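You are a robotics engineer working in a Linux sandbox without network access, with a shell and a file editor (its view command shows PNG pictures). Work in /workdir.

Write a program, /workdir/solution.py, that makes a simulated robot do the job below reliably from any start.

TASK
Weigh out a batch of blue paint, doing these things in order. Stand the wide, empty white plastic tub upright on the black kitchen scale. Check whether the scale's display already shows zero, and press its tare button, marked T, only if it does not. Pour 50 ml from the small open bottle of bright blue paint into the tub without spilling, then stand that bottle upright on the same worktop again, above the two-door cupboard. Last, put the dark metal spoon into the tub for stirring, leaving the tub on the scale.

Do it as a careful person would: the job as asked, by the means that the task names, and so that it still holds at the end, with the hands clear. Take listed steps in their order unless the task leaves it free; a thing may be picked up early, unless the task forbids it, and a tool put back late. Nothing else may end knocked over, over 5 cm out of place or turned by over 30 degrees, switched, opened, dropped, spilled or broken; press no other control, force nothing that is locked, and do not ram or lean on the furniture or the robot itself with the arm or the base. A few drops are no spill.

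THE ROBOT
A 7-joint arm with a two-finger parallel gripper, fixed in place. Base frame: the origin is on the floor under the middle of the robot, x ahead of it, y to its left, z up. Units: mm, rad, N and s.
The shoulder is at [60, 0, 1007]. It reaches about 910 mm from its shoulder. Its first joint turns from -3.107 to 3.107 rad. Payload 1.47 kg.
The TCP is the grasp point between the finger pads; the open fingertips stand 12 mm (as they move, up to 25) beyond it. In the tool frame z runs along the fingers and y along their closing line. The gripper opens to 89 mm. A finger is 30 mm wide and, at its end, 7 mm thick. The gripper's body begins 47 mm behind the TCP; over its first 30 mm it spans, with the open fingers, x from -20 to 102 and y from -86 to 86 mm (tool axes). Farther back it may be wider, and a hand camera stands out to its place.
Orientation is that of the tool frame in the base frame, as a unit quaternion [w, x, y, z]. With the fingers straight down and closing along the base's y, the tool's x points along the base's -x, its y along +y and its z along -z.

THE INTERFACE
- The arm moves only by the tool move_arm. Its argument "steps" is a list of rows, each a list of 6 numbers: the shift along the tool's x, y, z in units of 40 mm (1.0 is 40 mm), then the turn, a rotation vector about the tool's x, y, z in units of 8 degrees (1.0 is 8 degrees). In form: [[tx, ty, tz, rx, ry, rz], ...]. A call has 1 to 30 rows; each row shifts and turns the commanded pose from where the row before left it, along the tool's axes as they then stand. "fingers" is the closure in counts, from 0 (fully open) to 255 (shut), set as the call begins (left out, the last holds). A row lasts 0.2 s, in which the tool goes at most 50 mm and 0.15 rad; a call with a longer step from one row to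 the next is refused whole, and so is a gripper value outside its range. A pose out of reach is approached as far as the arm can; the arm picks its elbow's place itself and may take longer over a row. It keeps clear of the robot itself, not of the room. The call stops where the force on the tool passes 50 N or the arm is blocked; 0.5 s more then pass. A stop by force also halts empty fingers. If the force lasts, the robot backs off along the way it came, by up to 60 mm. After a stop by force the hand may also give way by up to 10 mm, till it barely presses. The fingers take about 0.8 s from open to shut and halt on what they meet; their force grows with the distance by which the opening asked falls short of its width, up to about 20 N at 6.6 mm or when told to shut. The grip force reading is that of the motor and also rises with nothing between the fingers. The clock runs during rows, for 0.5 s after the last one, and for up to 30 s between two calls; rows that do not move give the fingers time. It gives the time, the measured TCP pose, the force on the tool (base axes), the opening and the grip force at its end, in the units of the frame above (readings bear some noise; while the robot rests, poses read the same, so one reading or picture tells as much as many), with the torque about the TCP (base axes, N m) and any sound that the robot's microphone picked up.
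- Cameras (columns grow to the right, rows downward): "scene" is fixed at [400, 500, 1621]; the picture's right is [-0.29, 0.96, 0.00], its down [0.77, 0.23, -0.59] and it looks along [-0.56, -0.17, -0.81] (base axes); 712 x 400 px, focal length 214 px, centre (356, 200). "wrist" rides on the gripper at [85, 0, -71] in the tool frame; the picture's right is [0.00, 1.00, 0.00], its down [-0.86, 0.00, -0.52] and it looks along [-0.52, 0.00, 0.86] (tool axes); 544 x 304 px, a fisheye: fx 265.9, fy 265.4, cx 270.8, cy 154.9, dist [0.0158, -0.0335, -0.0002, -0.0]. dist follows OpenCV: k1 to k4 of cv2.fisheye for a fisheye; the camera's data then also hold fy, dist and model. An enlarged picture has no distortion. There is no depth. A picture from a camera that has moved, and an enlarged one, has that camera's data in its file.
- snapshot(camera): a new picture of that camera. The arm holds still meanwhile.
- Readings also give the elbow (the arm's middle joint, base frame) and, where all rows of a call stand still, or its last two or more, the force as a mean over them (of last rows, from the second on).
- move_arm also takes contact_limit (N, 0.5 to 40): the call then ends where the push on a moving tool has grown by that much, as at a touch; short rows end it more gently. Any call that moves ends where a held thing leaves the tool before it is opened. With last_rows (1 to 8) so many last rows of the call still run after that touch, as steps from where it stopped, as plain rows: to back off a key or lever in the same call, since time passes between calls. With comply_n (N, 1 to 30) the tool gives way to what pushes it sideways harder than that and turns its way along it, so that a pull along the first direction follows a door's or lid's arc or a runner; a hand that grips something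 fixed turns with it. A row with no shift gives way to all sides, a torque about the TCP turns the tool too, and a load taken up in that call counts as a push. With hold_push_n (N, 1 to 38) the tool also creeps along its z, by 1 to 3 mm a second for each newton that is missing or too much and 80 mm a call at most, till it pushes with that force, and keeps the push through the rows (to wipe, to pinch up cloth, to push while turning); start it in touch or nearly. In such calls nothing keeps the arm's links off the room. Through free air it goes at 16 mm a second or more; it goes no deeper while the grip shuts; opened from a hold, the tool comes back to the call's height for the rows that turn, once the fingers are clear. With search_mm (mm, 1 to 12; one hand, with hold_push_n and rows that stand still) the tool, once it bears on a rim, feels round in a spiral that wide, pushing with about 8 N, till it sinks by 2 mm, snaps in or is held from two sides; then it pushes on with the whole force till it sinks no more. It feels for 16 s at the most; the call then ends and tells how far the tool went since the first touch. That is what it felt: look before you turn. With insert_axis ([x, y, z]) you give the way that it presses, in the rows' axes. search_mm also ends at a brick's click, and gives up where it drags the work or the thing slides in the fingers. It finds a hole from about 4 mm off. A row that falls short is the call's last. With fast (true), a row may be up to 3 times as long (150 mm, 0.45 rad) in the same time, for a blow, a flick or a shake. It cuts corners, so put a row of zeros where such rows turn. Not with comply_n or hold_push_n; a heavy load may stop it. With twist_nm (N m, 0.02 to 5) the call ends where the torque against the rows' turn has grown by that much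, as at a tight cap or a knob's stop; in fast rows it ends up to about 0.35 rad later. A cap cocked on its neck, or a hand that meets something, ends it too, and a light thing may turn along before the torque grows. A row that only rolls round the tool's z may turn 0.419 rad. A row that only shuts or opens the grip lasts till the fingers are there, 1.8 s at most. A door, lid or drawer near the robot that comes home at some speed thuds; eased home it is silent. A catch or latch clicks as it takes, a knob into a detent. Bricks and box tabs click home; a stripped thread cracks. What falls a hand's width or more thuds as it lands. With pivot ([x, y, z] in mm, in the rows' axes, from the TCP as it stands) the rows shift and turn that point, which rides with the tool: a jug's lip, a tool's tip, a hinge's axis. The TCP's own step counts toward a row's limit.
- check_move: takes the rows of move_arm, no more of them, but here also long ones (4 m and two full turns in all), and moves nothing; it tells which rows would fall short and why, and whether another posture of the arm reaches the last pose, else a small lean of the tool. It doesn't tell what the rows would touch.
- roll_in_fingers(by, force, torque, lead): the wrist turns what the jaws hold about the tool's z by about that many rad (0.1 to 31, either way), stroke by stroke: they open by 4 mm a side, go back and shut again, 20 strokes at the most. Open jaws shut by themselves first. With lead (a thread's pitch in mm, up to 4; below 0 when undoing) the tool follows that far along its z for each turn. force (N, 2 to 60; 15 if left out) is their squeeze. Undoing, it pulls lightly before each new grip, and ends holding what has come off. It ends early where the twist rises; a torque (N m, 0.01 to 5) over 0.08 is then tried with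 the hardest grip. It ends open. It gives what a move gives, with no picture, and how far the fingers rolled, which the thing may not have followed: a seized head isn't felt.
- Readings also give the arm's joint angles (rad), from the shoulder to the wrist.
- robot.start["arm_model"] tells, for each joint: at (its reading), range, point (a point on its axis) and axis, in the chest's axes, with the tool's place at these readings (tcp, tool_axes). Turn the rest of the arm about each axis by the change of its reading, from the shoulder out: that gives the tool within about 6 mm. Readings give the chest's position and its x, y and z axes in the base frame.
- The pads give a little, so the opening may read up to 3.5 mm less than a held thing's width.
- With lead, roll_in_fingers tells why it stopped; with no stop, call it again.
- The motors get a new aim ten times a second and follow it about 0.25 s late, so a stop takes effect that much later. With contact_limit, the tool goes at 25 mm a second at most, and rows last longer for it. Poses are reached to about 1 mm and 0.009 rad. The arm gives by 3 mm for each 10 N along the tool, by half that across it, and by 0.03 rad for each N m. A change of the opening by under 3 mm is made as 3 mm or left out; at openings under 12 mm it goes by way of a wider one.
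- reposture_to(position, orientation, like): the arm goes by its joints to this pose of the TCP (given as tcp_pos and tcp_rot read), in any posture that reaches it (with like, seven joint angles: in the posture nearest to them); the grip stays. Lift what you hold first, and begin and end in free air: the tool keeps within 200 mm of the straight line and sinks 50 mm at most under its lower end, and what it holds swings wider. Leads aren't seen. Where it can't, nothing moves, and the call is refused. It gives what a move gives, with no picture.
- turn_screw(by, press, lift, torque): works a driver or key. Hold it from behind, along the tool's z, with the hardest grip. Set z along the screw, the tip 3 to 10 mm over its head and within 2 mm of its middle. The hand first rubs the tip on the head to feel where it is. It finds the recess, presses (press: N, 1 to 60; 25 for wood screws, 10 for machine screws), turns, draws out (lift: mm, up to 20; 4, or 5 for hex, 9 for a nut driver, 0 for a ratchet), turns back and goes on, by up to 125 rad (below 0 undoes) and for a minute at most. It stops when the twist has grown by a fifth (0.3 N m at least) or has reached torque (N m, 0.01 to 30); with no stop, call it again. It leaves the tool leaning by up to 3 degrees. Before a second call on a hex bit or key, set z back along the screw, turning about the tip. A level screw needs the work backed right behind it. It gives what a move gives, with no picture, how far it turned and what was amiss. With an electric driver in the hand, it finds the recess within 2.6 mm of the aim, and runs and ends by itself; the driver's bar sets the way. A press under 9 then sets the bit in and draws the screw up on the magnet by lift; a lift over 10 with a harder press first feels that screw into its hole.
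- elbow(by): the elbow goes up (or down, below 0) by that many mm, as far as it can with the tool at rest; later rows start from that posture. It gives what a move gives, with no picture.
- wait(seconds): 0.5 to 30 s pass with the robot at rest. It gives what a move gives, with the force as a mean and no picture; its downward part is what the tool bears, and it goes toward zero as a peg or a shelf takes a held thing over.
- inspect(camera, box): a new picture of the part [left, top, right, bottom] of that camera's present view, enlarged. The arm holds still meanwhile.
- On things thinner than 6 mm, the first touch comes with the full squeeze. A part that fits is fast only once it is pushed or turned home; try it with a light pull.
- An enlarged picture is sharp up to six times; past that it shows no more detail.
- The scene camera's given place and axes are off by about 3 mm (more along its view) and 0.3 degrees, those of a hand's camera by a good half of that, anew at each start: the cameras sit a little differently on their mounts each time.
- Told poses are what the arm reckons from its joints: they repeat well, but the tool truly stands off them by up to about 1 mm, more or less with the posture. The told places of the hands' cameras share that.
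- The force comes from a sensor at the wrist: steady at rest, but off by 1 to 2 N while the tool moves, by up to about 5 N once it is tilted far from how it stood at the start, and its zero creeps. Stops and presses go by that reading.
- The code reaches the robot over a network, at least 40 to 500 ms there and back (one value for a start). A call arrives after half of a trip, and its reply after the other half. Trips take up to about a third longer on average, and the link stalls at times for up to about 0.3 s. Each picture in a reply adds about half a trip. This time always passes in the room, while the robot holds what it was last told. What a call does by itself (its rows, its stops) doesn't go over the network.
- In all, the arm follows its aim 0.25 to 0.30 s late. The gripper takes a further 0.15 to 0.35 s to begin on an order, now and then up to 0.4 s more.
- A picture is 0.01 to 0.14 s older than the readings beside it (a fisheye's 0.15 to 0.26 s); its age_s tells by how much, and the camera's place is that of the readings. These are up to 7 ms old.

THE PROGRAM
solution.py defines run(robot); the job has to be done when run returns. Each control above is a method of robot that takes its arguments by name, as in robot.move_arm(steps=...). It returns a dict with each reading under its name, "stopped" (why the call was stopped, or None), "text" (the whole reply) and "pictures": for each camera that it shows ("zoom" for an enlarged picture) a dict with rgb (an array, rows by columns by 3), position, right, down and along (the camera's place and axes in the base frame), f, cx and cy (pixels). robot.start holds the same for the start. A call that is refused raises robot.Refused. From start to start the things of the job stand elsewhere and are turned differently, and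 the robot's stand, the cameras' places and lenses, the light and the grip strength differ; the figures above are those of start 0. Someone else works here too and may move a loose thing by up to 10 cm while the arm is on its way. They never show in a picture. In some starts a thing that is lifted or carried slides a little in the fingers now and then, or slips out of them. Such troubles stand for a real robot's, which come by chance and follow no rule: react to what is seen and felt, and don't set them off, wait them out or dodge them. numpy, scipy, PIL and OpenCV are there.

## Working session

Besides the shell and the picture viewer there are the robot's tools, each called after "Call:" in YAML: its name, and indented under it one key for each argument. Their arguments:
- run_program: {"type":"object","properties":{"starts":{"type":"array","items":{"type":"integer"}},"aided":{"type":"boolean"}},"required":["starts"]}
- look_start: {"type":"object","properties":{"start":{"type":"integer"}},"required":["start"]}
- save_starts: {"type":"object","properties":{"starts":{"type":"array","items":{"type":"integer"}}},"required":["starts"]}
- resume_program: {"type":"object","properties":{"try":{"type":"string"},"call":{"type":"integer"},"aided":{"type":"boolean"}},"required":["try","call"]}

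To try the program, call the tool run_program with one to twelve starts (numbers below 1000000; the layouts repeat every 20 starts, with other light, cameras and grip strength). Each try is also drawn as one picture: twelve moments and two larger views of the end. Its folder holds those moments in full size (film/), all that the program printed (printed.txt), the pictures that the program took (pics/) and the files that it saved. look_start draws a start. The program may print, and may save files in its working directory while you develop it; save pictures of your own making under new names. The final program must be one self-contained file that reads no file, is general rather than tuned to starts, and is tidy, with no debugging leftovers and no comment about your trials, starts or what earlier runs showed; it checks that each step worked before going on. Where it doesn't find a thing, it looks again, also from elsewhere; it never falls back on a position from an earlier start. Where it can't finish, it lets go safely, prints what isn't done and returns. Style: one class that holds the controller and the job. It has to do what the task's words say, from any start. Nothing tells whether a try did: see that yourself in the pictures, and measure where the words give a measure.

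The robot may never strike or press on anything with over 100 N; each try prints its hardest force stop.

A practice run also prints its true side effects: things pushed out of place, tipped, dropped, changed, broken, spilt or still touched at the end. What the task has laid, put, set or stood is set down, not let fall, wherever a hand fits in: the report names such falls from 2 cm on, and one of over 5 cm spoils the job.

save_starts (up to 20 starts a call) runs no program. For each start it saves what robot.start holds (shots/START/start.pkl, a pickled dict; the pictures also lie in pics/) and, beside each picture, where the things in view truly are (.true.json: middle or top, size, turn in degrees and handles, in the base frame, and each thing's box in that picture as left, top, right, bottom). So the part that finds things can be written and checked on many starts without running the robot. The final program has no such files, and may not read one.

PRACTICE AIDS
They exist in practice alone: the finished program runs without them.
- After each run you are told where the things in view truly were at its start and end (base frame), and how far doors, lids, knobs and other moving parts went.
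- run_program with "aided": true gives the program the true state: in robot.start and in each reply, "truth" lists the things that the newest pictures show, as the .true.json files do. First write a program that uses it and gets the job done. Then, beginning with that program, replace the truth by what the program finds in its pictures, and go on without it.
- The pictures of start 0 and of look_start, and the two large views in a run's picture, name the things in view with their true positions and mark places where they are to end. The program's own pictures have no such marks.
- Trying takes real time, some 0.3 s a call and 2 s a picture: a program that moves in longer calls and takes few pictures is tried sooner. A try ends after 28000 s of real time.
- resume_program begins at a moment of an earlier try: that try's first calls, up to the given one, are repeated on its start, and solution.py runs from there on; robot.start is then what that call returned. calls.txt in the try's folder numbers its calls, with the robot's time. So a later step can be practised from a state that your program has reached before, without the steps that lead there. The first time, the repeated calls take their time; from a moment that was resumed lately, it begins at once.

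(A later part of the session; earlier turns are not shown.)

```bash
cd /workdir && cat src/a_head.py src/b_core.py
```

```text
"""Weigh out a batch of blue paint.

The tub goes onto the scale, the scale is tared if need be, 50 ml are poured by
its display, the bottle goes back onto the worktop and the spoon into the tub.
Lengths are in mm, angles in rad and poses in the robot's base frame.
"""
import itertools

import cv2
import numpy as np
from scipy import ndimage, optimize
from scipy.spatial.transform import Rotation

UP = np.array([0.0, 0.0, 1.0])
DEG = np.pi / 180

# The batch: the paint is a tenth denser than water. No paint runs below the first tilt.
BATCH_ML, PAINT_G_PER_ML = 50.0, 1.1
BATCH_G = BATCH_ML * PAINT_G_PER_ML
FIRST_TILT, LAST_TILT = 52 * DEG, 92 * DEG
STREAM_G, SPOON_G = 8.0, 30.0

# The things. Places on the scale count from the middle of its pan, to the right
# and away from its reader; places on the spoon from its middle toward the handle.
WORKTOP_Z = 870.0
TUB_HEIGHT, TUB_RIM, TUB_FOOT = 120.0, 62.0, 48.0
BOTTLE_HEIGHT, BOTTLE_BODY, BOTTLE_NECK, BOTTLE_SHOULDER = 120.0, 24.5, 20.0, 88.0
BOTTLE_WALL, BOTTLE_MOUTH = 1.2, 19.0
SCALE_HEIGHT, SCALE_MIDDLE, SCALE_HALF = 18.0, (0.0, -18.0), (85.0, 110.0)
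DISPLAY_MIDDLE, DISPLAY_HALF = (0.0, -104.0), (30.25, 12.0)
BUTTON_MIDDLE, BUTTON_HEIGHT = (55.0, -104.0), 3.0
SPOON_HALF, SPOON_BOWL_MIDDLE, SPOON_BOWL_HALF = 77.5, -47.0, (31.0, 19.5)
SPOON_TIP = (-SPOON_HALF, 0.0, 9.0)
LOW_CLUTTER, TALL_CLUTTER = 45.0, 220.0

# The display's figures, their pitch, and where the middle of a lone one lies on the display.
FIGURES = (
    "   .:::.       .::       ..::.      .:::.         :::   .:::::::.     .::.    .......:.    .:::.      .:::.   ",
    "  :#####:     :###:     :#####+    :#####+       :###.  :#######+   .+####+  .#########.  :#####+.   :#####:  ",
    " .##+++##.  .+####:    :###++##+  :##++###+     .####.  :##+:+++:   +##++##+  ++++++###. :##+:+##+  :##++###. ",
    " :##.  ##+  :#+:##:    +##.  +##. +#+   +##     +#+##.  +#+        :##:  +++        +#+  +##.  +##. +#+. .##+ ",
    " +#+   +##  :: .##:    :::   :##. .:.   +##.   :#+:##.  +#+        +#+             :##.  +##   :##..##:   +##.",
    " ##+   :##.    .##:          +##       .+#+   .##.:##.  +#+:+++.   +#+ .:.        .##:   :##.  +#+ .##:   :##.",
    ".##+   :##.    .##:         :##:     ++##+.   +#: :##.  +#######:  ##++####.      +#+.    :##+##+.  ##+   +##.",
    ".##:   :##.    .##:        +##+      +###:   :#+  :##.  +##+:+###  ###+:+###     .##:     :#####+.  +##+:+###.",
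    ".##+   :##.    .##:      .+##+       ::+##+ .+#.  :##.  ...   +##. ###.  +##.    +#+.    :##:..+##  .+####+##.",
    " ##+   :##.    .##:     .+##:           :##.:##:::+##+:       .##: ##+   .##:   .##:     ##+   .##:   :::.:##.",
    " +#+   +#+     .##:    .+##:     .:+.   .##::########## ...   :##: +#+   .##:   :##.    .##+   .##:       +## ",
    " :##. .##+     .##:    :##:      .###   +##..:::::+##::.##+   +##. :##.  +##.   +##.     ##+   :##: +#+  .##+ ",
    "  ###+###.  :+++###++: #########. +###++##+       :##.  +###++##:   +##++##+    +#+      :##+::##+. :###+###. ",
    "  .#####:   +########: #########:  +#####+.       :##.   +#####:    .+####+.   .##+       +#####+.   +####+.  ",
    "    .:.      ......... .........    ..::.          ..     ..:..       .::.      ...         .::.      .::.    ",
)
FIGURE_PITCH, FIGURE_MIDDLE = 12.2, (-9.8, 2.2)

# The score from which a find is trusted.
SURE = {"tub": 0.36, "scale": 0.6, "bottle": 0.25, "spoon": 0.55}

# The robot. The arm is kept inside these joint angles, where it moves predictably.
FULL_OPENING = 89.0
JOINTS_LOW = np.array([-2.8, -1.5, -1.9, 0.62, -2.6, -1.1, -2.8])
JOINTS_HIGH = np.array([2.8, 1.5, 1.9, 2.85, 2.6, 2.7, 2.8])
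SURVEY_STEP, STATION_REACHES = 10 * DEG, (380.0, 330.0, 430.0)
RIM_OPENING, BOTTLE_OPENING, SPOON_OPENING, SPOON_RELEASE = 44.0, 74.0, 36.0, 24.0
LIP_SHORT, EASY_REACH = 14.0, 650.0
# Grips of the bottle: the tool's pitch, its height, and how far it stays short of the axis.
BOTTLE_GRIPS = ((35 * DEG, 67, 3), (46 * DEG, 62, 8), (57 * DEG, 84, 6), (68 * DEG, 86, 2))
MOST_TROUBLES = 8


def unit(azimuth):
    """Level unit vectors."""
    return np.stack([np.cos(azimuth), np.sin(azimuth), np.zeros_like(azimuth, float)], -1)


def bearing(vector):
    return np.arctan2(vector[..., 1], vector[..., 0])


def wrap(angle):
    return (angle + np.pi) % (2 * np.pi) - np.pi


def turn(axis, angle):
    """Rotation matrices about unit axes."""
    vectors = np.asarray(axis) * np.asarray(angle, float)[..., None]
    matrices = Rotation.from_rotvec(vectors.reshape(-1, 3)).as_matrix()
    return matrices.reshape(vectors.shape + (3,))


def turn_vector(matrices):
    vectors = Rotation.from_matrix(matrices.reshape(-1, 3, 3)).as_rotvec()
    return vectors.reshape(matrices.shape[:-1])


def inverse(matrices):
    return np.swapaxes(matrices, -1, -2)


def apply(matrices, vectors):
    return np.einsum("...ij,...j->...i", matrices, vectors)


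def tool_axes(azimuth, pitch, roll=0.0):
    """The tool pointing along an azimuth and pitched down; at no roll its camera is on top."""
    return turn(UP, azimuth) @ turn([0, 1, 0], np.pi / 2 + pitch) @ turn(UP, np.pi + roll)


def combinations(*options):
    """One array for each list of options, together holding every combination."""
    return [a.ravel() for a in np.meshgrid(*options, indexing="ij")]


def blur(image, sigma):
    return cv2.GaussianBlur(np.asarray(image, np.float32), (0, 0), sigma)


class PaintJob:
    """The robot's controller, and the job that it does."""

    def __init__(self, robot):
        self.robot = robot
        self.note(robot.start)
        model = robot.start["arm_model"]
        axes = np.array(robot.start["chest axes"]).T
        chest = np.array(robot.start["chest position"])
        self.model_angles = np.array(model["at"])
        self.model_points = np.array(model["point"]) @ axes.T + chest
        self.model_axes = np.array(model["axis"]) @ axes.T
        self.model_axes /= np.linalg.norm(self.model_axes, axis=1, keepdims=True)
        self.model_tcp = axes @ model["tcp"] + chest
        self.model_tool = Rotation.from_matrix(axes @ np.array(model["tool_axes"]).T).as_matrix()
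        self.shoulder = self.model_points[0]
        lens = robot.start["pictures"]["wrist"]
        self.lens = {key: lens[key] for key in ("f", "fy", "cx", "cy", "dist", "model") if key in lens}
        self.lens_size = lens["rgb"].shape[1::-1]
        self.lens_place = (np.array(lens["position"]) - self.p) @ self.R
        self.lens_axes = {key: np.array(lens[key]) @ self.R for key in ("right", "down", "along")}
        self.first_azimuth = self.azimuth_of(self.p)
        self.tint, self.brightness = np.ones(3, np.float32), 150.0
        self.things = {}
        self.clutter = None
        self.load = None
        self.way, self.tilt = None, 0.0
        self.aim, self.shunned = None, []
        self.paint = 0
        self.vain_surveys = 0

    # ------------------------------------------------------------------ the arm

    def note(self, reply):
        """Keeps the readings of a reply."""
        self.p = np.array(reply["tcp_pos"], float)
        self.R = Rotation.from_quat(np.roll(reply["tcp_rot"], -1)).as_matrix()
        self.q = np.array(reply["joint angles"], float)
        self.opening = reply["opening"]
        return reply

    def azimuth_of(self, point):
        return bearing(point - self.shoulder)

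    def forward(self, q):
        """For rows of joint angles: TCP, tool axes, and each joint's point and axis."""
        R = np.broadcast_to(np.eye(3), (len(q), 3, 3))
        shift = np.zeros((len(q), 3))
        points, axes = np.empty((2, len(q), 7, 3))
        for joint, (point, axis) in enumerate(zip(self.model_points, self.model_axes)):
            points[:, joint], axes[:, joint] = R @ point + shift, R @ axis
            angle = (q[:, joint] - self.model_angles[joint])[:, None, None]
            cross = np.cross(np.eye(3), axis)
            R = R @ (np.eye(3) + np.sin(angle) * cross + (1 - np.cos(angle)) * (cross @ cross))
            shift = points[:, joint] - R @ point
        return R @ self.model_tcp + shift, R @ self.model_tool, points, axes

    def solve(self, q, p, R, rounds=3):
        """The joint angles nearest to q at the poses, and how far these are still missed."""
        lever = 300.0
        for _ in range(rounds):
            tcp, tool, points, axes = self.forward(q)
            error = np.c_[(p - tcp) / lever, turn_vector(R @ inverse(tool))]
            rates = np.concatenate([np.cross(axes, tcp[:, None] - points) / lever, axes], 2)
            pull = np.linalg.solve(inverse(rates) @ rates + 1e-3 * np.eye(6), error[..., None])
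            q = q + (rates @ pull)[..., 0]
        return q, np.linalg.norm(error, axis=1) * lever

    def rehearse(self, p, R, q=None):
        """Joint angles along paths (path, pose, ...), and each path's least room in the joints."""
        q = np.array(np.broadcast_to(self.q if q is None else q, (len(p), 7)))
        low = np.minimum(JOINTS_LOW, q - 0.02)
        high = np.maximum(JOINTS_HIGH, q + 0.02)
        joints = np.zeros(p.shape[:2] + (7,))
        room = np.full(len(p), 0.4)
        for i in range(p.shape[1]):
            alive = np.flatnonzero(room > 0)
            if len(alive):
                new, missed = self.solve(q[alive], p[alive, i], R[alive, i])
                lost = (missed > 2) | (np.abs(new - q[alive]).max(1) > 0.5)
                spare = np.minimum(new - low[alive], high[alive] - new).min(1)
                room[alive] = np.where(lost, -1, np.minimum(room[alive], spare))
                q[alive] = new
            joints[:, i] = q
        return joints, room

    def path(self, *poses, winding=0):
        """Paths of short steps through poses, each of which may be a batch of choices.

        They curve round the shoulder, and turn about the vertical by the short way,
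        or by the long way in the legs where winding is set.
        """
        count = max(len(np.reshape(part, (-1,) + tail)) for pose in poses
                    for part, tail in zip(pose, ((3,), (3, 3))))
        poses = [(np.broadcast_to(p, (count, 3)), np.broadcast_to(R, (count, 3, 3))) for p, R in poses]
        winding = np.broadcast_to(winding, (count, len(poses) - 1))
        places, axes = [poses[0][0][:, None]], [poses[0][1][:, None]]
        for leg, ((p0, R0), (p1, R1)) in enumerate(zip(poses, poses[1:])):
            change = R1 @ inverse(R0)
            quaternion = Rotation.from_matrix(change).as_quat()
            yaw = wrap(2 * np.arctan2(quaternion[:, 2], quaternion[:, 3]))
            swing = turn_vector(turn(UP, -yaw) @ change)
            yaw = yaw - winding[:, leg] * 2 * np.pi * np.sign(yaw)
            length = np.linalg.norm(p1 - p0, axis=1)
            steps = max(length.max() / 22, (np.abs(yaw) + np.linalg.norm(swing, axis=1)).max() / 0.16)
            t = np.linspace(0, 1, int(steps) + 2)[1:]
            line = p0[:, None] + (p1 - p0)[:, None] * t[:, None]
            r0, r1 = (np.linalg.norm((p - self.shoulder)[:, :2], axis=1)[:, None] for p in (p0, p1))
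            a0, a1 = self.azimuth_of(p0)[:, None], self.azimuth_of(p1)[:, None]
            arc = self.shoulder + unit(a0 + wrap(a1 - a0) * t) * (r0 + (r1 - r0) * t)[..., None]
            line[..., :2] = np.where((length > 150)[:, None, None], arc[..., :2], line[..., :2])
            places.append(line)
            axes.append(turn(UP, yaw[:, None] * t) @ turn(swing[:, None], t) @ R0[:, None])
        return np.concatenate(places, 1), np.concatenate(axes, 1)

    # ------------------------------------------------------------------ keeping clear

    @staticmethod
    def fingertip(opening):
        """How far the fingertips stand beyond the TCP."""
        return 25 - 13 * (abs(opening - 10) / (FULL_OPENING - 10)) ** 2.2

    @staticmethod
    def counts(opening):
        return int(np.clip(round(255 * (1 - opening / FULL_OPENING)), 0, 255))

    def finger_boxes(self, opening):
        """Pads, knuckles and outer links as (low corner, high corner) in the tool's axes."""
        tip, y = self.fingertip(opening), opening / 2
        one = np.array([[(-15, y, tip - 38), (15, y + 9, tip)],
                        [(-13, y - 4, -47), (13, y + 19, tip - 36)],
                        [(-8, y, -80), (8, y + 41, -40)]])
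        return np.concatenate([one, one * [1, -1, 1]])

    @staticmethod
    def box_points(boxes, spacing=24):
        points = []
        for low, high in np.asarray(boxes, float):
            sides = [np.linspace(a, b, int(abs(b - a) / spacing) + 2) for a, b in zip(low, high)]
            points += list(itertools.product(*sides))
        return np.array(points)

    def hand_boxes(self, opening):
        body = [[(-21, -46, -62), (21, 46, -47)], [(-29, -55, -108), (29, 55, -85)],
                [(-38, -52, -150), (38, 52, -130)], [(-58, -18, -118), (-40, 18, -78)],
                [(68, -18, -92), (102, 18, -54)], [(40, -7, -120), (60, 7, -97)]]
        return np.concatenate([body, self.finger_boxes(opening)])

    def hand_points(self, opening):
        return self.box_points(self.hand_boxes(opening))

    def hand_gaps(self, p, R, opening, points):
        """For poses of the tool, how far the hand stays from some points."""
        boxes, points = self.hand_boxes(opening), ((points - p[:, None]) @ R)[..., None, :]
        outside = np.maximum(boxes.min(1) - points, points - boxes.max(1)).clip(0)
        return np.linalg.norm(outside, axis=-1).min((1, 2))

    @staticmethod
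    def beside_or_above(sideways, above):
        """The distance from an upright thing, given those from its outline and its top."""
        outside = np.hypot(np.maximum(sideways, 0), np.maximum(above, 0))
        return outside + np.minimum(np.maximum(sideways, above), 0)

    def distance(self, points, skip=()):
        """How far points are from the worktop and what stands on it, bar the skipped things."""
        height = points[..., 2] - WORKTOP_Z
        nearest = np.full(height.shape, 200.0) if "worktop" in skip else np.minimum(height, 200.0)
        for name, (place, yaw) in self.things.items():
            if name in skip or name == "spoon":
                continue
            x, y, z = (points[..., i] - place[i] for i in range(3))
            if name == "scale":
                u = x * np.cos(yaw) + y * np.sin(yaw) - SCALE_MIDDLE[0]
                v = y * np.cos(yaw) - x * np.sin(yaw) - SCALE_MIDDLE[1]
                sideways, top = np.maximum(np.abs(u) - SCALE_HALF[0], np.abs(v) - SCALE_HALF[1]), 0
            elif name == "tub":
                radius = TUB_FOOT + (TUB_RIM + 1 - TUB_FOOT) * np.clip(z / TUB_HEIGHT, 0, 1)
                sideways, top = np.hypot(x, y) - radius, TUB_HEIGHT
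            else:
                sideways, top = np.hypot(x, y) - BOTTLE_BODY, BOTTLE_HEIGHT
            nearest = np.minimum(nearest, self.beside_or_above(sideways, z - top))
        if self.clutter is not None and "clutter" not in skip:
            for top, gaps in self.clutter["gaps"]:
                nearest = np.minimum(nearest, self.beside_or_above(self.on_map(gaps, points), height - top))
        return nearest

    def on_map(self, layer, points):
        """The values of a layer of the worktop's map at points."""
        cell = np.rint((points[..., :2] - self.clutter["corner"]) / self.clutter["pitch"]).astype(int)
        return layer[cell[..., 1].clip(0, len(layer) - 1), cell[..., 0].clip(0, layer.shape[1] - 1)]

    def arm_gaps(self, joints):
        """For rows of joint angles, the least distance of wrist, forearm and elbow."""
        tcp, tool, points, axes = self.forward(joints)
        elbow, wrist = points[:, 3], points[:, 5]
        balls = [(tcp - tool[..., 2] * back, 50) for back in (170, 210, 250)]
        balls += [(wrist + axes[:, 5] * side, 50) for side in (-55, 0, 55)]
        balls += [(wrist + (elbow - wrist) * t, 70) for t in np.linspace(0.25, 1, 5)]
        return np.min([self.distance(centres) - radius for centres, radius in balls], 0)

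    def gaps(self, p, R, points, skip=()):
        """For each pose of a path, the least distance of points that ride with the tool."""
        return self.distance(points @ inverse(R) + p[:, None], skip).min(1)

    def moving_points(self, opening=None):
        """The hand and what it holds, in the tool's axes."""
        hand = self.hand_points(self.opening if opening is None else opening)
        return hand if self.load is None else np.concatenate([hand, self.load["points"]])

    def route(self, p, R, skip=(), like=None, margin=25.0):
        """A clear path to a pose, ending in a posture like the given one, or None.

        Ways that rise, swerve or turn the long way round are tried beside the direct one.
        Near its ends a way need be no clearer than these are.
        """
        p0, R0, points = self.p, self.R, self.moving_points()
        inward = -unit(self.azimuth_of((p0 + p) / 2))
        for rises, swerves in (([0, 40], [0, 60]), ([0, 40, 90, 140, 200, 260], [-110, -55, 0, 60, 120, 190])):
            rise, swerve, long_way = combinations(rises, swerves, [0, 1])
            top = np.maximum(min(p0[2], p[2]) + rise, max(p0[2], p[2]))
            above0, above1 = (a + UP * np.minimum(top - a[2], rise)[:, None] for a in (p0, p))
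            winding = np.outer(long_way, [0, 1, 0])
            places, axes = self.path((p0, R0), (above0, R0), (above1, R), (p, R), winding=winding)
            run = np.linalg.norm(np.diff(places[..., :2], axis=1, prepend=places[:, :1, :2]), axis=2).cumsum(1)
            bulge = np.sin(np.pi * run / np.maximum(run[:, -1:], 1)) * np.minimum(run[:, -1:] / 150, 1)
            places = places + inward * (swerve[:, None] * bulge)[..., None]
            joints, room = self.rehearse(places, axes)
            if like is not None:
                room[np.abs(joints[:, -1] - like).max(1) > 1.5] = -1
            cost = rise + 0.6 * np.abs(swerve) + 30 * long_way - 250 * room
            if self.load is not None:
                cost += 400 * (self.on_map(self.clutter["inset"], places) < 0).mean(1)
            cost[room <= 0] = np.inf
            for i in np.flatnonzero(room > 0):
                gap = np.minimum(self.gaps(places[i], axes[i], points, skip), self.arm_gaps(joints[i]))
                funnel = np.min([gap[end] - 3 + 0.25 * (np.linalg.norm(places[i] - places[i, end], axis=1) - 50).clip(0)
                                 for end in (0, -1)], 0)
                needed = np.minimum(funnel, np.clip(min(gap[0], gap[-1]) - 3, 2, margin))
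                cost[i] += 3 * (np.minimum(funnel, 45) - gap).max() if np.all(gap >= needed) else np.inf
            if np.isfinite(cost.min()):
                return places[cost.argmin()], axes[cost.argmin()]
        return None

    def rank(self, poses, cost, points, skip=(), start=None, least=2.0):
        """Orders choices of a sequence of poses by cost, clearance and room in the joints.

        Gives (cost, choice, joint angles at its first pose, at its last) for those that can be done.
        """
        p0, R0, q0 = start or (self.p, self.R, self.q)
        choice = np.tile(np.flatnonzero(np.isfinite(cost)), 2)
        if not len(choice):
            return []
        long_way = np.arange(len(choice)) >= len(choice) / 2
        poses = [(p[choice], R[choice]) for p, R in poses]
        joints, room = self.rehearse(*self.path((p0, R0), poses[0], winding=long_way[:, None]), q0)
        alive = room > 0
        if not alive.any():
            return []
        choice, long_way, first = choice[alive], long_way[alive], joints[alive, -1]
        poses = [(p[alive], R[alive]) for p, R in poses]
        joints, room = self.rehearse(*self.path(poses[0], *poses), first)
        p, R = (np.stack(part, 1) for part in zip(*poses))
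        gap = np.array([min(self.gaps(p[i], R[i], points, skip).min(), self.arm_gaps(joints[i, ::3]).min())
                        if room[i] > 0 else -np.inf for i in range(len(p))])
        total = cost[choice] + 10 * long_way + 8 / (room.clip(0) + 0.05) + 1500 / (gap.clip(0, 60) + 8)
        for place, axes in self.shunned:
            apart = np.linalg.norm(p[:, 0] - place, axis=1) / 80 + np.linalg.norm(turn_vector(R[:, 0] @ axes.T), axis=1)
            total += 150 * np.exp(-2 * apart ** 2)
        return [(total[i], choice[i], first[i], joints[i, -1]) for i in np.argsort(total)
                if room[i] > 0 and gap[i] >= least]

    # ------------------------------------------------------------------ moving

    def rows(self, places, axes, speed, spin):
        """Rows of move_arm from the present pose along a path, at mm and rad a row."""
        places = np.concatenate([[self.p], np.reshape(places, (-1, 3))])
        axes = np.concatenate([[self.R], np.reshape(axes, (-1, 3, 3))])
        shifts, turns = np.diff(places, axis=0), turn_vector(inverse(axes[:-1]) @ axes[1:])
        lasts = np.maximum(np.linalg.norm(shifts, axis=1) / speed, np.linalg.norm(turns, axis=1) / spin)
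        ends = np.r_[0, np.cumsum(lasts + 1e-9)]
        count = int(np.ceil(ends[-1]))
        pace = np.ones(count) if count < 4 else np.r_[0.35, 0.7, np.ones(count - 2), 0.7, 0.35]
        times = np.r_[0, np.cumsum(pace)] * ends[-1] / pace.sum()
        leg = np.clip(np.searchsorted(ends, times, "right") - 1, 0, len(lasts) - 1)
        part = np.clip((times - ends[leg]) / np.diff(ends)[leg], 0, 1)
        p, R = places[leg] + shifts[leg] * part[:, None], axes[leg] @ turn(turns[leg], part)
        return np.c_[apply(inverse(R[:-1]), np.diff(p, axis=0)) / 40,
                     turn_vector(inverse(R[:-1]) @ R[1:]) / (8 * DEG)].tolist()

    def follow(self, places, axes, speed=32.0, spin=0.11, **options):
        """Moves along a path, and checks that its end was reached."""
        rows = self.rows(places, axes, speed, spin) + [[0.0] * 6]
        for first in range(0, len(rows), 30):
            reply = self.note(self.robot.move_arm(steps=rows[first:first + 30], **options))
            if reply["stopped"]:
                raise RuntimeError("the arm was stopped: " + str(reply["stopped"]))
        missed = np.linalg.norm(self.p - np.reshape(places, (-1, 3))[-1])
        twisted = np.linalg.norm(turn_vector(self.R.T @ np.reshape(axes, (-1, 3, 3))[-1]))
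        if missed > 8 or twisted > 4 * DEG:
            raise RuntimeError("the arm fell short of its aim")

    def go(self, p, R, skip=(), margin=25.0, **options):
        """Moves to a pose by a clear way."""
        way = self.route(p, R, skip, margin=margin)
        if way is None:
            raise RuntimeError("there is no clear way for the arm")
        self.follow(*way, **options)

    def go_to_best(self, ranking, pose, margin=25.0, **options):
        """Moves to the first pose of the best ranked choice that has a clear way, and gives that choice."""
        for _, choice, posture, _ in ranking[:8]:
            way = self.route(pose[0][choice], pose[1][choice], like=posture, margin=margin)
            if way and self.feasible(*way):
                self.aim = (pose[0][choice], pose[1][choice])
                self.follow(*way, **options)
                return choice
        raise RuntimeError("there is no clear way for the arm")

    def shift(self, vector, **options):
        self.follow(self.p + vector, self.R, **options)

    def feasible(self, places, axes):
        """Whether the robot itself expects to follow a path."""
        picks = np.unique(np.linspace(0, len(places) - 1, 29).round().astype(int))
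        p, R = np.concatenate([[self.p], places[picks]]), np.concatenate([[self.R], axes[picks]])
        rows = np.c_[apply(inverse(R[:-1]), np.diff(p, axis=0)) / 40,
                     turn_vector(inverse(R[:-1]) @ R[1:]) / (8 * DEG)]
        return "would fall short" not in self.robot.check_move(steps=rows.tolist())["text"]

    def touch(self, vector, force, speed=2.0):
        """Moves slowly by a vector until something is felt, and tells whether it was."""
        rows = self.rows(self.p + vector, self.R, max(speed, np.linalg.norm(vector) / 27), 0.1)
        return bool(self.note(self.robot.move_arm(steps=rows, contact_limit=force))["stopped"])

    def set_fingers(self, opening):
        self.note(self.robot.move_arm(steps=[[0.0] * 6] * 6, fingers=self.counts(opening)))

    def rest(self, seconds=0.5):
        self.note(self.robot.wait(seconds=seconds))

    def station(self, azimuth, farther=0.0):
        """A pose high over the worktop, with the camera looking down on it; elsewhere after each vain survey."""
        reach = STATION_REACHES[self.vain_surveys % len(STATION_REACHES)] + farther
        place = self.shoulder + unit(np.float64(azimuth)) * reach
        place[2] = WORKTOP_Z + 360
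        return place, tool_axes(azimuth, 46 * DEG)

    def go_to_station(self, azimuth):
        """Brings the empty hand to a station with the elbow straight up, and tells whether that had room."""
        if self.p[2] < WORKTOP_Z + 300:
            here = self.azimuth_of(self.p)
            ways = (self.route(*self.station(here + side * DEG)) for side in (0, 25, -25))
            way = next((way for way in ways if way and self.feasible(*way)), None)
            if way:
                self.follow(*way)
            else:
                self.shift(UP * (WORKTOP_Z + 300 - self.p[2]) - unit(here) * 60)
        for farther in (0, 40, 80):
            p, R = self.station(azimuth, farther)
            q, _ = self.solve(np.array([[wrap(azimuth), -0.8, 0, 2.25, 0, 0.95, 0]]), p, R, rounds=12)
            quaternion = np.roll(Rotation.from_matrix(R).as_quat(), 1)
            try:
                reply = self.robot.reposture_to(position=p.tolist(), orientation=quaternion.tolist(), like=q[0].tolist())
            except self.robot.Refused:
                continue
            if self.note(reply)["stopped"]:
                raise RuntimeError("the arm was stopped: " + str(reply["stopped"]))
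            return True
        self.rest()
        return False
```

```bash
cd /workdir && cat src/c_vision.py
```

```text
    # ------------------------------------------------------------------ pictures

    @staticmethod
    def project(view, points):
        """The pixels at which points show in a view."""
        rays = points - view["position"]
        x, y, z = (rays @ view[key] for key in ("right", "down", "along"))
        if view.get("model") == "fisheye":
            off = np.hypot(x, y) + 1e-9
            angle = np.minimum(np.arctan2(off, z), 1.4)
            gain = angle * np.polyval(np.r_[view["dist"][::-1], 1], angle ** 2) / off
        else:
            gain = 1 / np.maximum(z, 1e-3)
        return np.stack([view["cx"] - 0.5 + view["f"] * gain * x,
                         view["cy"] - 0.5 + view.get("fy", view["f"]) * gain * y], -1)

    def sample(self, view, image, points):
        """An image of a view, read off at a grid of points."""
        pixels = self.project(view, points).clip(-1e4, 1e4).astype(np.float32)
        return cv2.remap(np.asarray(image, np.float32), pixels, None, cv2.INTER_LINEAR)

    def silhouette(self, view, size, bodies):
        """The mask of convex bodies, each given by points, in a view."""
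        mask = np.zeros(size[::-1], np.uint8)
        for points in bodies:
            ahead = points[(points - view["position"]) @ view["along"] > 0]
            if len(ahead):
                pixels = self.project(view, ahead).clip(-2e4, 2e4).round().astype(np.int32)
                cv2.fillConvexPoly(mask, cv2.convexHull(pixels), 1)
        return mask

    def camera_at(self, p, R):
        """The hand camera's data with the tool at a pose."""
        axes = {key: R @ axis for key, axis in self.lens_axes.items()}
        return dict(self.lens, position=p + R @ self.lens_place, **axes)

    def open_view(self, view, size, p, R, opening, bodies=()):
        """The part of a hand camera's view that the fingers and some bodies leave free."""
        fingers = [self.box_points([box], 100) @ R.T + p for box in self.finger_boxes(opening)]
        hidden = cv2.dilate(self.silhouette(view, size, fingers + list(bodies)), np.ones((9, 9), np.uint8))
        if view.get("model") == "fisheye":
            rows, columns = np.indices(hidden.shape)
            hidden[np.hypot(columns - size[0] / 2, rows - size[1] / 2) > 0.49 * size[0]] = 1
        return 1 - hidden

    def prepare(self, picture):
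        view = {key: np.asarray(value) if isinstance(value, list) else value for key, value in picture.items()}
        view["size"] = view["rgb"].shape[1::-1]
        held = [self.load["points"] @ self.R.T + self.p] if self.load else []
        view["free"] = self.open_view(view, view["size"], self.p, self.R, self.opening, held)
        view["grey"] = view["rgb"].astype(np.float32).mean(2)
        return view

    def look(self):
        self.rest()
        return self.prepare(self.robot.snapshot(camera="wrist")["pictures"]["wrist"])

    def look_closely(self, point, radius):
        """An enlarged picture of the ball round a point, or None if that is out of view."""
        camera = self.camera_at(self.p, self.R)
        pixel = self.project(camera, point)
        half = max(radius * camera["f"] / np.linalg.norm(point - camera["position"]), 30)
        box = np.clip([pixel - half, pixel + half], 0, self.lens_size).round().astype(int)
        if np.any(box[1] - box[0] < half):
            return None
        return self.prepare(self.robot.inspect(camera="wrist", box=box.ravel().tolist())["pictures"]["zoom"])

    @staticmethod
    def grid(middle, z, half, pitch, yaw=0.0):
        """Points of a level square; its columns run along yaw."""
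        steps = np.arange(-round(half / pitch), round(half / pitch) + 1) * pitch
        columns, rows = np.meshgrid(steps, steps)
        return ([middle[0], middle[1], z] + columns[..., None] * unit(yaw)
                + rows[..., None] * unit(yaw + np.pi / 2))

    @staticmethod
    def rings(place, axes, profile, count=24):
        """Points on a round thing, given as (radius, height) pairs along its z axis."""
        around = unit(np.linspace(0, 2 * np.pi, count, endpoint=False))
        return np.concatenate([around * radius + UP * height for radius, height in profile]) @ axes.T + place

    def tub_points(self, place):
        return self.rings(place, np.eye(3), [(TUB_FOOT, 0), (55, 60), (TUB_RIM + 1, TUB_HEIGHT)])

    def bottle_points(self, place, axes=np.eye(3)):
        profile = [(BOTTLE_BODY, z) for z in np.linspace(0, BOTTLE_SHOULDER, 6)]
        return self.rings(place, axes, profile + [(BOTTLE_NECK, 104), (BOTTLE_NECK, BOTTLE_HEIGHT)], 12)

    def on_scale(self, spot, scale=None):
        place, yaw = scale or self.things["scale"]
        spot = np.asarray(spot, float)
        return place + spot[..., :1] * unit(yaw) + spot[..., 1:] * unit(yaw + np.pi / 2)

    def scale_points(self, place):
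        corners = self.box_points([[np.subtract(SCALE_MIDDLE, SCALE_HALF), np.add(SCALE_MIDDLE, SCALE_HALF)]], 45)
        top = self.on_scale(corners, (place, self.things["scale"][1]))
        return np.concatenate([top, top - UP * SCALE_HEIGHT])

    def mosaic(self, views, images, points, share=0.5, masks=None):
        """Lays images of views over a grid: a quantile of their values, and how many views saw each point."""
        layers = np.array([self.sample(view, image, points) for view, image in zip(views, images)])
        masks = masks or [view["free"] for view in views]
        seen = np.array([self.sample(view, mask, points) > 0.99 for view, mask in zip(views, masks)])
        count = seen.sum(0)
        ordered = np.sort(np.where(seen, layers, np.inf), 0)
        rank = (np.maximum(count - 1, 0) * share).round().astype(int)
        return np.where(count > 0, np.take_along_axis(ordered, rank[None], 0)[0], 0), count

    def unhidden(self, view, names):
        """The part of a view that is hidden neither by the hand nor by the named things."""
        shapes = {"tub": self.tub_points, "bottle": self.bottle_points, "scale": self.scale_points}
        bodies = [shapes[name](self.things[name][0]) for name in names if name in self.things]
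        return view["free"] & (1 - cv2.dilate(self.silhouette(view, view["size"], bodies), np.ones((7, 7), np.uint8)))

    @staticmethod
    def match(image, seen, points, pattern, reach, yaws):
        """Where a pattern correlates best with an image over a grid: (score, place, yaw).

        pattern(u, v) gives its values and their weights, within reach of its origin.
        """
        pitch = np.linalg.norm(points[0, 1] - points[0, 0])
        steps = np.arange(-round(reach / pitch), round(reach / pitch) + 1) * pitch
        x, y = np.meshgrid(steps, steps)
        seen = seen.astype(np.float32)
        image = (image - np.median(image[seen > 0]) if seen.any() else image).astype(np.float32) * seen
        best = (-1.0, None, None)
        for yaw in yaws:
            value, weight = pattern(x * np.cos(yaw) + y * np.sin(yaw), y * np.cos(yaw) - x * np.sin(yaw))
            weight = weight / weight.sum()

            def total(a, b):
                return cv2.filter2D(a, -1, b.astype(np.float32), borderType=cv2.BORDER_CONSTANT)

            cover = np.maximum(total(seen, weight), 1e-3)
            mean_i, mean_p = total(image, weight) / cover, total(seen, weight * value) / cover
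            spread_i = np.maximum(total(image ** 2, weight) / cover - mean_i ** 2, 0) + 0.01
            spread_p = np.maximum(total(seen, weight * value ** 2) / cover - mean_p ** 2, 0) + 0.01
            score = (total(image, weight * value) / cover - mean_i * mean_p) / np.sqrt(spread_i * spread_p)
            score = score * np.minimum(cover / 0.85, 1)
            at = np.unravel_index(score.argmax(), score.shape)
            if score[at] > best[0]:
                best = (float(score[at]), points[at].copy(), wrap(yaw))
        return best

    # ------------------------------------------------------------------ finding the things

    def find_tub(self, views, middle, half, floor):
        """The tub standing at a height, found by its round rim: (score, place, yaw)."""
        for pitch, width in ((2.5, 2.5), (1.0, 1.6)):
            points = self.grid(middle, floor + TUB_HEIGHT, half + 75, pitch)
            offsets = self.grid([0, 0], 0, 70, pitch)
            ring = np.exp(-0.5 * ((np.linalg.norm(offsets, axis=2) - TUB_RIM + 0.5) / width) ** 2)
            ring, twice = (ring / ring.sum()).astype(np.float32), (2 * bearing(offsets)).astype(np.float32)
            fields = np.zeros((3,) + points.shape[:2], np.float32)
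            for view in views:
                seen = cv2.erode(self.sample(view, view["free"], points), np.ones((5, 5), np.uint8)) > 0.99
                gy, gx = np.gradient(blur(self.sample(view, np.log(view["grey"] + 10), points), 0.8) / pitch)
                strength = gx ** 2 + gy ** 2 + 0.015 ** 2
                fields += np.array([(gx ** 2 - gy ** 2) / strength, 2 * gx * gy / strength, seen]) * seen
            along, across, cover = (cv2.filter2D(field, -1, kernel, borderType=cv2.BORDER_CONSTANT) for field, kernel
                                    in zip(fields, (ring * np.cos(twice), ring * np.sin(twice), ring)))
            score = (along + across) / np.maximum(cover, min(0.6 * len(views), 3))
            at = np.unravel_index(score.argmax(), score.shape)
            middle, half = points[at], 8
        return float(score[at]), middle - UP * TUB_HEIGHT, 0.0

    @staticmethod
    def scale_pattern(u, v):
        """The scale's front: a light display and a T on black, and the light worktop round it."""
        def within(middle, half):
            return np.clip(0.5 - np.maximum(np.abs(u - middle[0]) - half[0], np.abs(v - middle[1]) - half[1]) / 2, 0, 1)

        v = v + DISPLAY_MIDDLE[1]
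        display, body = within(DISPLAY_MIDDLE, DISPLAY_HALF), within(SCALE_MIDDLE, SCALE_HALF)
        text = within(DISPLAY_MIDDLE, (22, 10))
        light = display + 1 - body + 0.6 * within(BUTTON_MIDDLE, (2, 4))
        near = within(DISPLAY_MIDDLE, np.add(DISPLAY_HALF, 8))
        return light, within((0, -100), (100, 42)) * (1 + 5 * near) * (1 - 0.8 * text)

    def find_scale(self, views, middle, half, yaws):
        """The scale, with its display near a point: (score, middle of its pan, yaw)."""
        images = [np.log(view["grey"] + 10) for view in views]
        masks = [self.unhidden(view, ["tub", "bottle"]) for view in views]
        for pitch in (4.0, 1.0):
            points = self.grid(middle, WORKTOP_Z + SCALE_HEIGHT, half + 110, pitch)
            image, count = self.mosaic(views, images, points, 0.3, masks)
            score, middle, yaw = self.match(image, count > 0, points, self.scale_pattern, 110, yaws)
            half, yaws = 8, yaw + np.arange(-6, 7) * DEG
        return score, self.on_scale(np.negative(DISPLAY_MIDDLE), (middle, yaw)), yaw

    def paint_in(self, view):
        """How blue each pixel is, and which ones tell: not the hidden, the black of a label or a glint in the paint."""
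        red, green, blue = np.moveaxis(blur(view["rgb"], 0.7) / self.tint, 2, 0)
        blueness = np.clip(np.minimum(blue - red, 1.5 * (green - red)) / (blue + red + 12) / 0.3, 0, 1)
        black = green < 0.27 * self.brightness
        covered = ndimage.binary_fill_holes(black | (blueness > 0.5)) & (blueness < 0.5)
        covered = cv2.morphologyEx(covered.astype(np.uint8), cv2.MORPH_OPEN, np.ones((3, 3), np.uint8))
        sees_into_tub = view["position"][2] > WORKTOP_Z + 2 * TUB_HEIGHT
        return blueness, self.unhidden(view, ["tub"] if sees_into_tub else []) & (1 - covered)

    def paint_outline(self, view, blueness, mask, point):
        """The extent of the blue patch round a point, as (directions, reaches in px), where it is unhidden."""
        blue = cv2.morphologyEx(((blueness > 0.6) & (mask > 0)).astype(np.uint8),
                                cv2.MORPH_OPEN, np.ones((3, 3), np.uint8))
        around = self.silhouette(view, view["size"], [self.rings(point, np.eye(3), [(20, -30), (20, 30)])])
        labels, _ = ndimage.label(blue)
        pixels = np.argwhere(np.isin(labels, labels[(around > 0) & (blue > 0)]))[:, ::-1]
        if len(pixels) < 40:
            return np.zeros((0, 2)), np.zeros(0)
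        directions = unit(np.linspace(0, 2 * np.pi, 32, endpoint=False))[:, :2]
        tips = pixels[(pixels @ directions.T).argmax(0)]
        inner = cv2.erode(mask, np.ones((7, 7), np.uint8), borderValue=0)[tips[:, 1], tips[:, 0]] > 0
        return directions[inner], (tips * directions).sum(1)[inner] + 0.5

    def find_bottle(self, views, middle, half):
        """The bottle, found by the upright column of paint in it: (score, place, yaw)."""
        paints = [self.paint_in(view) for view in views]
        points = self.grid(middle, WORKTOP_Z, half, 4.0)
        votes, cover = np.zeros((2,) + points.shape[:2])
        for view, (blueness, mask) in zip(views, paints):
            for z in (8, 22, 36, 50):
                seen = self.sample(view, mask, points + UP * z)
                votes += seen * self.sample(view, blueness, points + UP * z)
                cover += seen
        score = blur(votes, 2.5) / np.maximum(blur(cover, 2.5), min(1.2 * len(views), 6))
        at = np.unravel_index(score.argmax(), score.shape)
        outlines = [self.paint_outline(view, *paint, points[at] + UP * 40) for view, paint in zip(views, paints)]
        if sum(len(reaches) for _, reaches in outlines) < 12:
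            return 0.0, points[at], 0.0

        def misfit(guess):
            radius = BOTTLE_BODY - BOTTLE_WALL
            column = self.rings([guess[0], guess[1], WORKTOP_Z], np.eye(3), [(radius, 2), (radius, guess[2])], 48)
            return np.concatenate([((self.project(view, column) @ directions.T).max(0) - reaches)
                                   * np.linalg.norm(column.mean(0) - view["position"]) / view["f"]
                                   for view, (directions, reaches) in zip(views, outlines)])

        fit = optimize.least_squares(misfit, [*points[at][:2], 70], loss="cauchy", f_scale=1.5)
        agrees = np.mean(np.abs(fit.fun) < 4) if 25 < fit.x[2] < BOTTLE_HEIGHT else 0
        return float(min(score[at], agrees)), np.array([*fit.x[:2], WORKTOP_Z]), 0.0

    @staticmethod
    def spoon_pattern(u, v):
        """The spoon's outline from above, with a margin of worktop."""
        bowl = (np.hypot((u - SPOON_BOWL_MIDDLE) / SPOON_BOWL_HALF[0], v / SPOON_BOWL_HALF[1]) - 1) * SPOON_BOWL_HALF[1]
        width = np.interp(u, [-16, 0, 66, SPOON_HALF], [3.2, 2.2, 6.6, 3.5])
        handle = np.maximum(np.abs(v) - width, np.abs(u - 30) - SPOON_HALF + 30)
        weight = np.where(bowl < 2, 1.0, 3.0 * (handle < 8) + 1.0 * (bowl < 10))
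        return np.clip(0.5 - np.minimum(bowl, handle) / 3, 0, 1), weight

    def metal(self, view):
        """How much darker or browner than the worktop round it each pixel is."""
        rgb = blur(view["rgb"], 0.7) / self.tint
        grey = rgb.mean(2)
        size = int(100 * view["f"] / (view["position"][2] - WORKTOP_Z) / 4) | 1
        small = cv2.resize(grey, None, fx=0.25, fy=0.25, interpolation=cv2.INTER_AREA)
        ground = cv2.resize(ndimage.percentile_filter(small, 70, size=min(size, 61)), view["size"])
        brown = (rgb[..., 0] - rgb[..., 2]) / (rgb[..., 0] + rgb[..., 2] + 10)
        return np.clip(np.maximum((1 - grey / (ground + 1) - 0.2) / 0.45, (brown - 0.04) / 0.16), 0, 1)

    def find_spoon(self, views, middle, half):
        """The spoon lying on the worktop: (score, its middle, yaw of its handle)."""
        images = [self.metal(view) for view in views]
        masks = [self.unhidden(view, ["tub", "bottle"]) for view in views]
        yaws = np.arange(0, 360, 6) * DEG
        for pitch in (3.2, 1.0):
            points = self.grid(middle, WORKTOP_Z + 7, half + 90, pitch)
            image, count = self.mosaic(views, images, points, 0.5, masks)
            seen = (count > 0) & (self.on_map(self.clutter["inset"], points) > 3)
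            score, middle, yaw = self.match(image, seen, points, self.spoon_pattern, 90, yaws)
            half, yaws = 8, yaw + np.arange(-5, 6) * DEG
        return score, middle - UP * 7, yaw

    # ------------------------------------------------------------------ the display

    def view_margins(self, spots, p, R, opening, bodies=()):
        """For poses of the tool, by how many px the hand camera sees spots past the hand and bodies in it."""
        camera = self.camera_at(np.zeros(3), np.eye(3))
        free = self.open_view(camera, self.lens_size, np.zeros(3), np.eye(3), opening, bodies)
        inside = ndimage.distance_transform_edt(np.pad(free, 1))[1:-1, 1:-1] - ndimage.distance_transform_edt(1 - free)
        pixels = self.project(camera, (spots - p[:, None]) @ R)
        cells = np.clip(pixels, 0, np.subtract(self.lens_size, 1)).round().astype(int)
        return inside[cells[..., 1], cells[..., 0]] - np.abs(pixels - cells).max(2)

    def display_margin(self, p, R, opening, bodies=()):
        """For poses of the tool, by how many px the hand camera has the display in plain view."""
        spots = self.on_scale(np.c_[tuple(combinations([-30, -12, 6, 20], [-11, 11]))] + DISPLAY_MIDDLE)
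        margin = self.view_margins(spots, p, R, opening, bodies)
        rays = (p + R @ self.lens_place)[:, None] - spots
        if "tub" in self.things:
            at_rim = spots + rays * (TUB_HEIGHT / rays[..., 2:]).clip(0, 1)
            beside = np.linalg.norm((at_rim - self.things["tub"][0])[..., :2], axis=2) - TUB_RIM - 3
            margin = np.minimum(margin, 2 * beside)
        slant = np.arccos(rays[..., 2] / np.linalg.norm(rays, axis=2)) / DEG
        return np.minimum(margin, 2 * (58 - slant)).min(1)

    @classmethod
    def display_pattern(cls, u, v):
        light, weight = cls.scale_pattern(u, v)
        return light, weight * (np.abs(u) < DISPLAY_HALF[0] + 6) * (np.abs(v) < DISPLAY_HALF[1] + 6)

    def read_display(self, view):
        """The grams that the display shows in an enlarged picture, or None if they are not plain."""
        place, yaw = self.things["scale"]
        grey = blur(view["grey"], 0.3 * view["f"] / np.linalg.norm(self.on_scale(DISPLAY_MIDDLE) - view["position"]))
        points = self.grid(self.on_scale(DISPLAY_MIDDLE), place[2], 46, 0.5)
        seen = self.sample(view, view["free"], points) > 0.99
        score, middle, yaw = self.match(self.sample(view, grey, points), seen, points, self.display_pattern, 41,
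                                        yaw + np.array([-2, 0, 2]) * DEG)
        if score < 0.4:
            return None
        figures = np.array([[" .:+#".index(mark) for mark in row] for row in FIGURES], np.float32)
        figures = np.hsplit(cv2.resize(figures, None, fx=2, fy=2), 10)
        height, width = figures[0].shape
        columns, rows = np.meshgrid(np.arange(3 * width + 4) - 1.5 * width - 1.5, height / 2 + 1.5 - np.arange(height + 4))
        spots = np.stack([columns, rows], -1) * FIGURE_PITCH / width + FIGURE_MIDDLE
        face = self.sample(view, grey, self.on_scale(spots, (middle, yaw)))
        ink = 1 - face / (cv2.morphologyEx(blur(face, 0.7), cv2.MORPH_CLOSE, np.ones((21, 21))) + 1)
        misfits = []
        for grams in range(100):
            text = np.hstack([figures[int(figure)] for figure in str(grams)])
            text = np.pad(text, ((0, 0), ((3 * width - text.shape[1]) // 2, 0)))
            misfits.append(1 - cv2.matchTemplate(ink[:, :text.shape[1] + 4], text, cv2.TM_CCOEFF_NORMED).max())
        best, second = np.argsort(misfits)[:2]
        return int(best) if misfits[best] < min(0.15, misfits[second] / 1.25) else None

    # ------------------------------------------------------------------ the survey

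    def bare_worktop(self, views, points):
        """For each pair of neighbouring views, how well both show the same speckle over a grid; -1 if unseen."""
        speckle, seen = [], []
        for view in views:
            image = self.sample(view, np.log(view["grey"] + 10), points)
            detail = blur(image, 0.7) - blur(image, 2.2)
            speckle.append(detail / np.sqrt(blur(detail ** 2, 1.6) + 0.003 ** 2))
            seen.append(cv2.erode(self.sample(view, view["free"], points), np.ones((15, 15), np.uint8)) > 0.99)
        power = [np.maximum(blur(a * a, 3.5), 0.4) for a in speckle]
        return np.array([np.where(seen[i] & seen[i + 1],
                                  blur(speckle[i] * speckle[i + 1], 3.5) / np.sqrt(power[i] * power[i + 1]), -1)
                         for i in range(len(views) - 1)])

    def map_worktop(self, views, points, pairs):
        """Outlines the worktop, and takes its grey as the measure of the camera's tint and brightness."""
        bare = cv2.morphologyEx((np.sort(pairs, 0)[-2] > 0.55).astype(np.uint8), cv2.MORPH_OPEN, np.ones((15, 15)))
        labels, count = ndimage.label(bare)
        if not count:
            return False
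        bare = labels == np.bincount(labels.ravel())[1:].argmax() + 1
        outline = cv2.convexHull(np.argwhere(bare)[:, ::-1].astype(np.int32))
        worktop = cv2.fillConvexPoly(np.zeros(bare.shape, np.uint8), outline, 1)
        inset = ndimage.distance_transform_edt(worktop) - ndimage.distance_transform_edt(1 - worktop)
        pitch = np.linalg.norm(points[0, 1] - points[0, 0])
        self.clutter = {"corner": points[0, 0, :2], "pitch": pitch, "inset": inset * pitch - 8, "gaps": []}
        colours = np.concatenate([self.sample(view, view["rgb"], points)[bare & (pair > 0.55)]
                                  for view, pair in zip(views, pairs)])
        self.tint = np.median(colours / (colours.mean(1, keepdims=True) + 1), 0).astype(np.float32)
        self.brightness = np.median(colours)
        return True

    def map_clutter(self, views, points, pairs):
        """Maps what else stands on the worktop: tall things hide it from all views, low ones darken it."""
        unseen = -np.ones_like(pairs[:1])
        bare = np.maximum(np.r_[unseen, pairs], np.r_[pairs, unseen])
        masks = [self.unhidden(view, ["tub", "bottle", "scale"]) for view in views]
        inset = self.clutter["inset"]
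        usual = np.percentile(pairs[(pairs > -1) & (inset > 0)], 70)
        votes, cover = np.zeros((2,) + points.shape[:2])
        for view, mask, agreement in zip(views, masks, bare):
            seen = ((agreement > -1) * (inset > 0) * self.sample(view, mask, points)).astype(np.float32)
            hidden = (np.clip((0.75 - agreement / usual) / 0.33, 0, 1) * seen).astype(np.float32)
            eye = view["position"] - UP * WORKTOP_Z
            for z in range(10, 110, 15):
                behind = eye[:2] + (points[..., :2] - eye[:2]) * eye[2] / (eye[2] - z)
                cells = ((behind - self.clutter["corner"]) / self.clutter["pitch"]).astype(np.float32)
                votes += cv2.remap(hidden, cells, None, cv2.INTER_LINEAR)
                cover += cv2.remap(seen, cells, None, cv2.INTER_LINEAR)
        tall = (blur(votes / (cover + 1), 1.5) > 0.64) & (inset > 15)
        dark, count = self.mosaic(views, [self.metal(view) for view in views], points + UP * 15, 0.4, masks)
        spoon, yaw = self.things.get("spoon", (self.shoulder, 0.0))
        along = np.clip((points - spoon) @ unit(yaw), -SPOON_HALF + 15, SPOON_HALF - 15)
        beside_spoon = np.linalg.norm((points - spoon - along[..., None] * unit(yaw))[..., :2], axis=2) < 32
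        low = (dark > 0.7) & (count > 1) & (inset > 15) & ~beside_spoon
        unknown = (inset < -120) & (np.linalg.norm((points - self.shoulder)[..., :2], axis=2) > 560)
        for top, taken in ((LOW_CLUTTER, low), (TALL_CLUTTER, tall | unknown)):
            taken = ndimage.binary_opening(taken, iterations=5)
            if taken.any():
                gaps = ndimage.distance_transform_edt(~taken) - ndimage.distance_transform_edt(taken)
                self.clutter["gaps"].append((top, gaps * self.clutter["pitch"] - 5))

    @staticmethod
    def square_round(points):
        """The middle and half side of the square that holds some points."""
        low, high = points.min(0), points.max(0)
        return (low + high) / 2, (high - low)[:2].max() / 2

    def study(self, views, wanted):
        """Maps the worktop from a sweep of views and finds the wanted things on it."""
        outward = unit(np.array([self.azimuth_of(view["position"]) + side for view in views for side in (-0.4, 0.4)]))
        middle, half = self.square_round(self.shoulder + np.r_[outward * 100, outward * 900])
        points = self.grid(middle, WORKTOP_Z, half, 2.0)
        pairs = self.bare_worktop(views, points)
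        for name in wanted:
            self.things.pop(name, None)
        if self.map_worktop(views, points, pairs):
            in_reach = np.linalg.norm((points - self.shoulder)[..., :2], axis=2) < 820
            for name in wanted:
                self.find(name, views, *self.square_round(points[in_reach & (self.clutter["inset"] > -10)]))
            self.map_clutter(views, points, pairs)

    def is_in_mid_air(self, foot):
        """Whether a place is not on what lies under it: the scale where that stands, else the worktop."""
        return "scale" in self.things and abs(self.distance(foot, skip=["tub", "bottle", "clutter"])) > 6

    def find(self, name, views, middle, half):
        """Looks for a thing round a point in some views, and notes its place if it is there."""
        if name == "tub":
            finds = [self.find_tub(views, middle, half, WORKTOP_Z + floor) for floor in (0, SCALE_HEIGHT)]
            score, place, yaw = max(finds, key=lambda find: find[0] - 0.1 * self.is_in_mid_air(find[1]))
        elif name == "scale":
            known = self.things.get("scale")
            yaws = np.arange(0, 360, 8) * DEG if known is None else known[1] + np.arange(-30, 31, 5) * DEG
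            score, place, yaw = self.find_scale(views, self.on_scale(DISPLAY_MIDDLE) if known else middle, half, yaws)
        elif name == "bottle":
            score, place, yaw = self.find_bottle(views, middle, half)
        else:
            score, place, yaw = self.find_spoon(views, middle, half)
        if score > SURE[name]:
            self.things[name] = (place, yaw)
        return score > SURE[name]

    def worktop_goes_on(self, azimuth):
        spots = self.shoulder + unit(azimuth) * np.linspace(250, 750, 11)[:, None]
        return self.clutter is None or self.on_map(self.clutter["inset"], spots).max() > 0

    def survey(self, wanted):
        """Sweeps the camera along the worktop, farther and farther until the wanted things lie well inside the sweep."""
        views, ends, limits = {}, [-2, 2], [-18, 18]
        while True:
            steps = [wrap(self.azimuth_of(place) - self.first_azimuth) / SURVEY_STEP for place, _ in self.things.values()]
            ends = [max(min([ends[0]] + [round(step - 1.4) for step in steps]), limits[0]),
                    min(max([ends[1]] + [round(step + 1.4) for step in steps]), limits[1])]
            if ends[0] in views and ends[1] in views:
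                break
            for side, run in enumerate((range(0, ends[0] - 1, -1), range(1, ends[1] + 1))):
                for step in (step for step in run if step not in views):
                    if not self.go_to_station(self.first_azimuth + step * SURVEY_STEP):
                        limits[side] = step + (1, -1)[side]
                        break
                    views[step] = self.look()
            if len(views) < 3:
                raise RuntimeError("the camera cannot be brought over the worktop")
            self.study([views[step] for step in sorted(views)], wanted)
            if any(name not in self.things for name in wanted):
                ends = [end + more * self.worktop_goes_on(self.first_azimuth + end * SURVEY_STEP)
                        for end, more in zip(ends, (-3, 3))]
        for name in wanted:
            if name not in self.things:
                self.vain_surveys += 1
                raise RuntimeError(f"the {name} is nowhere to be seen")
```

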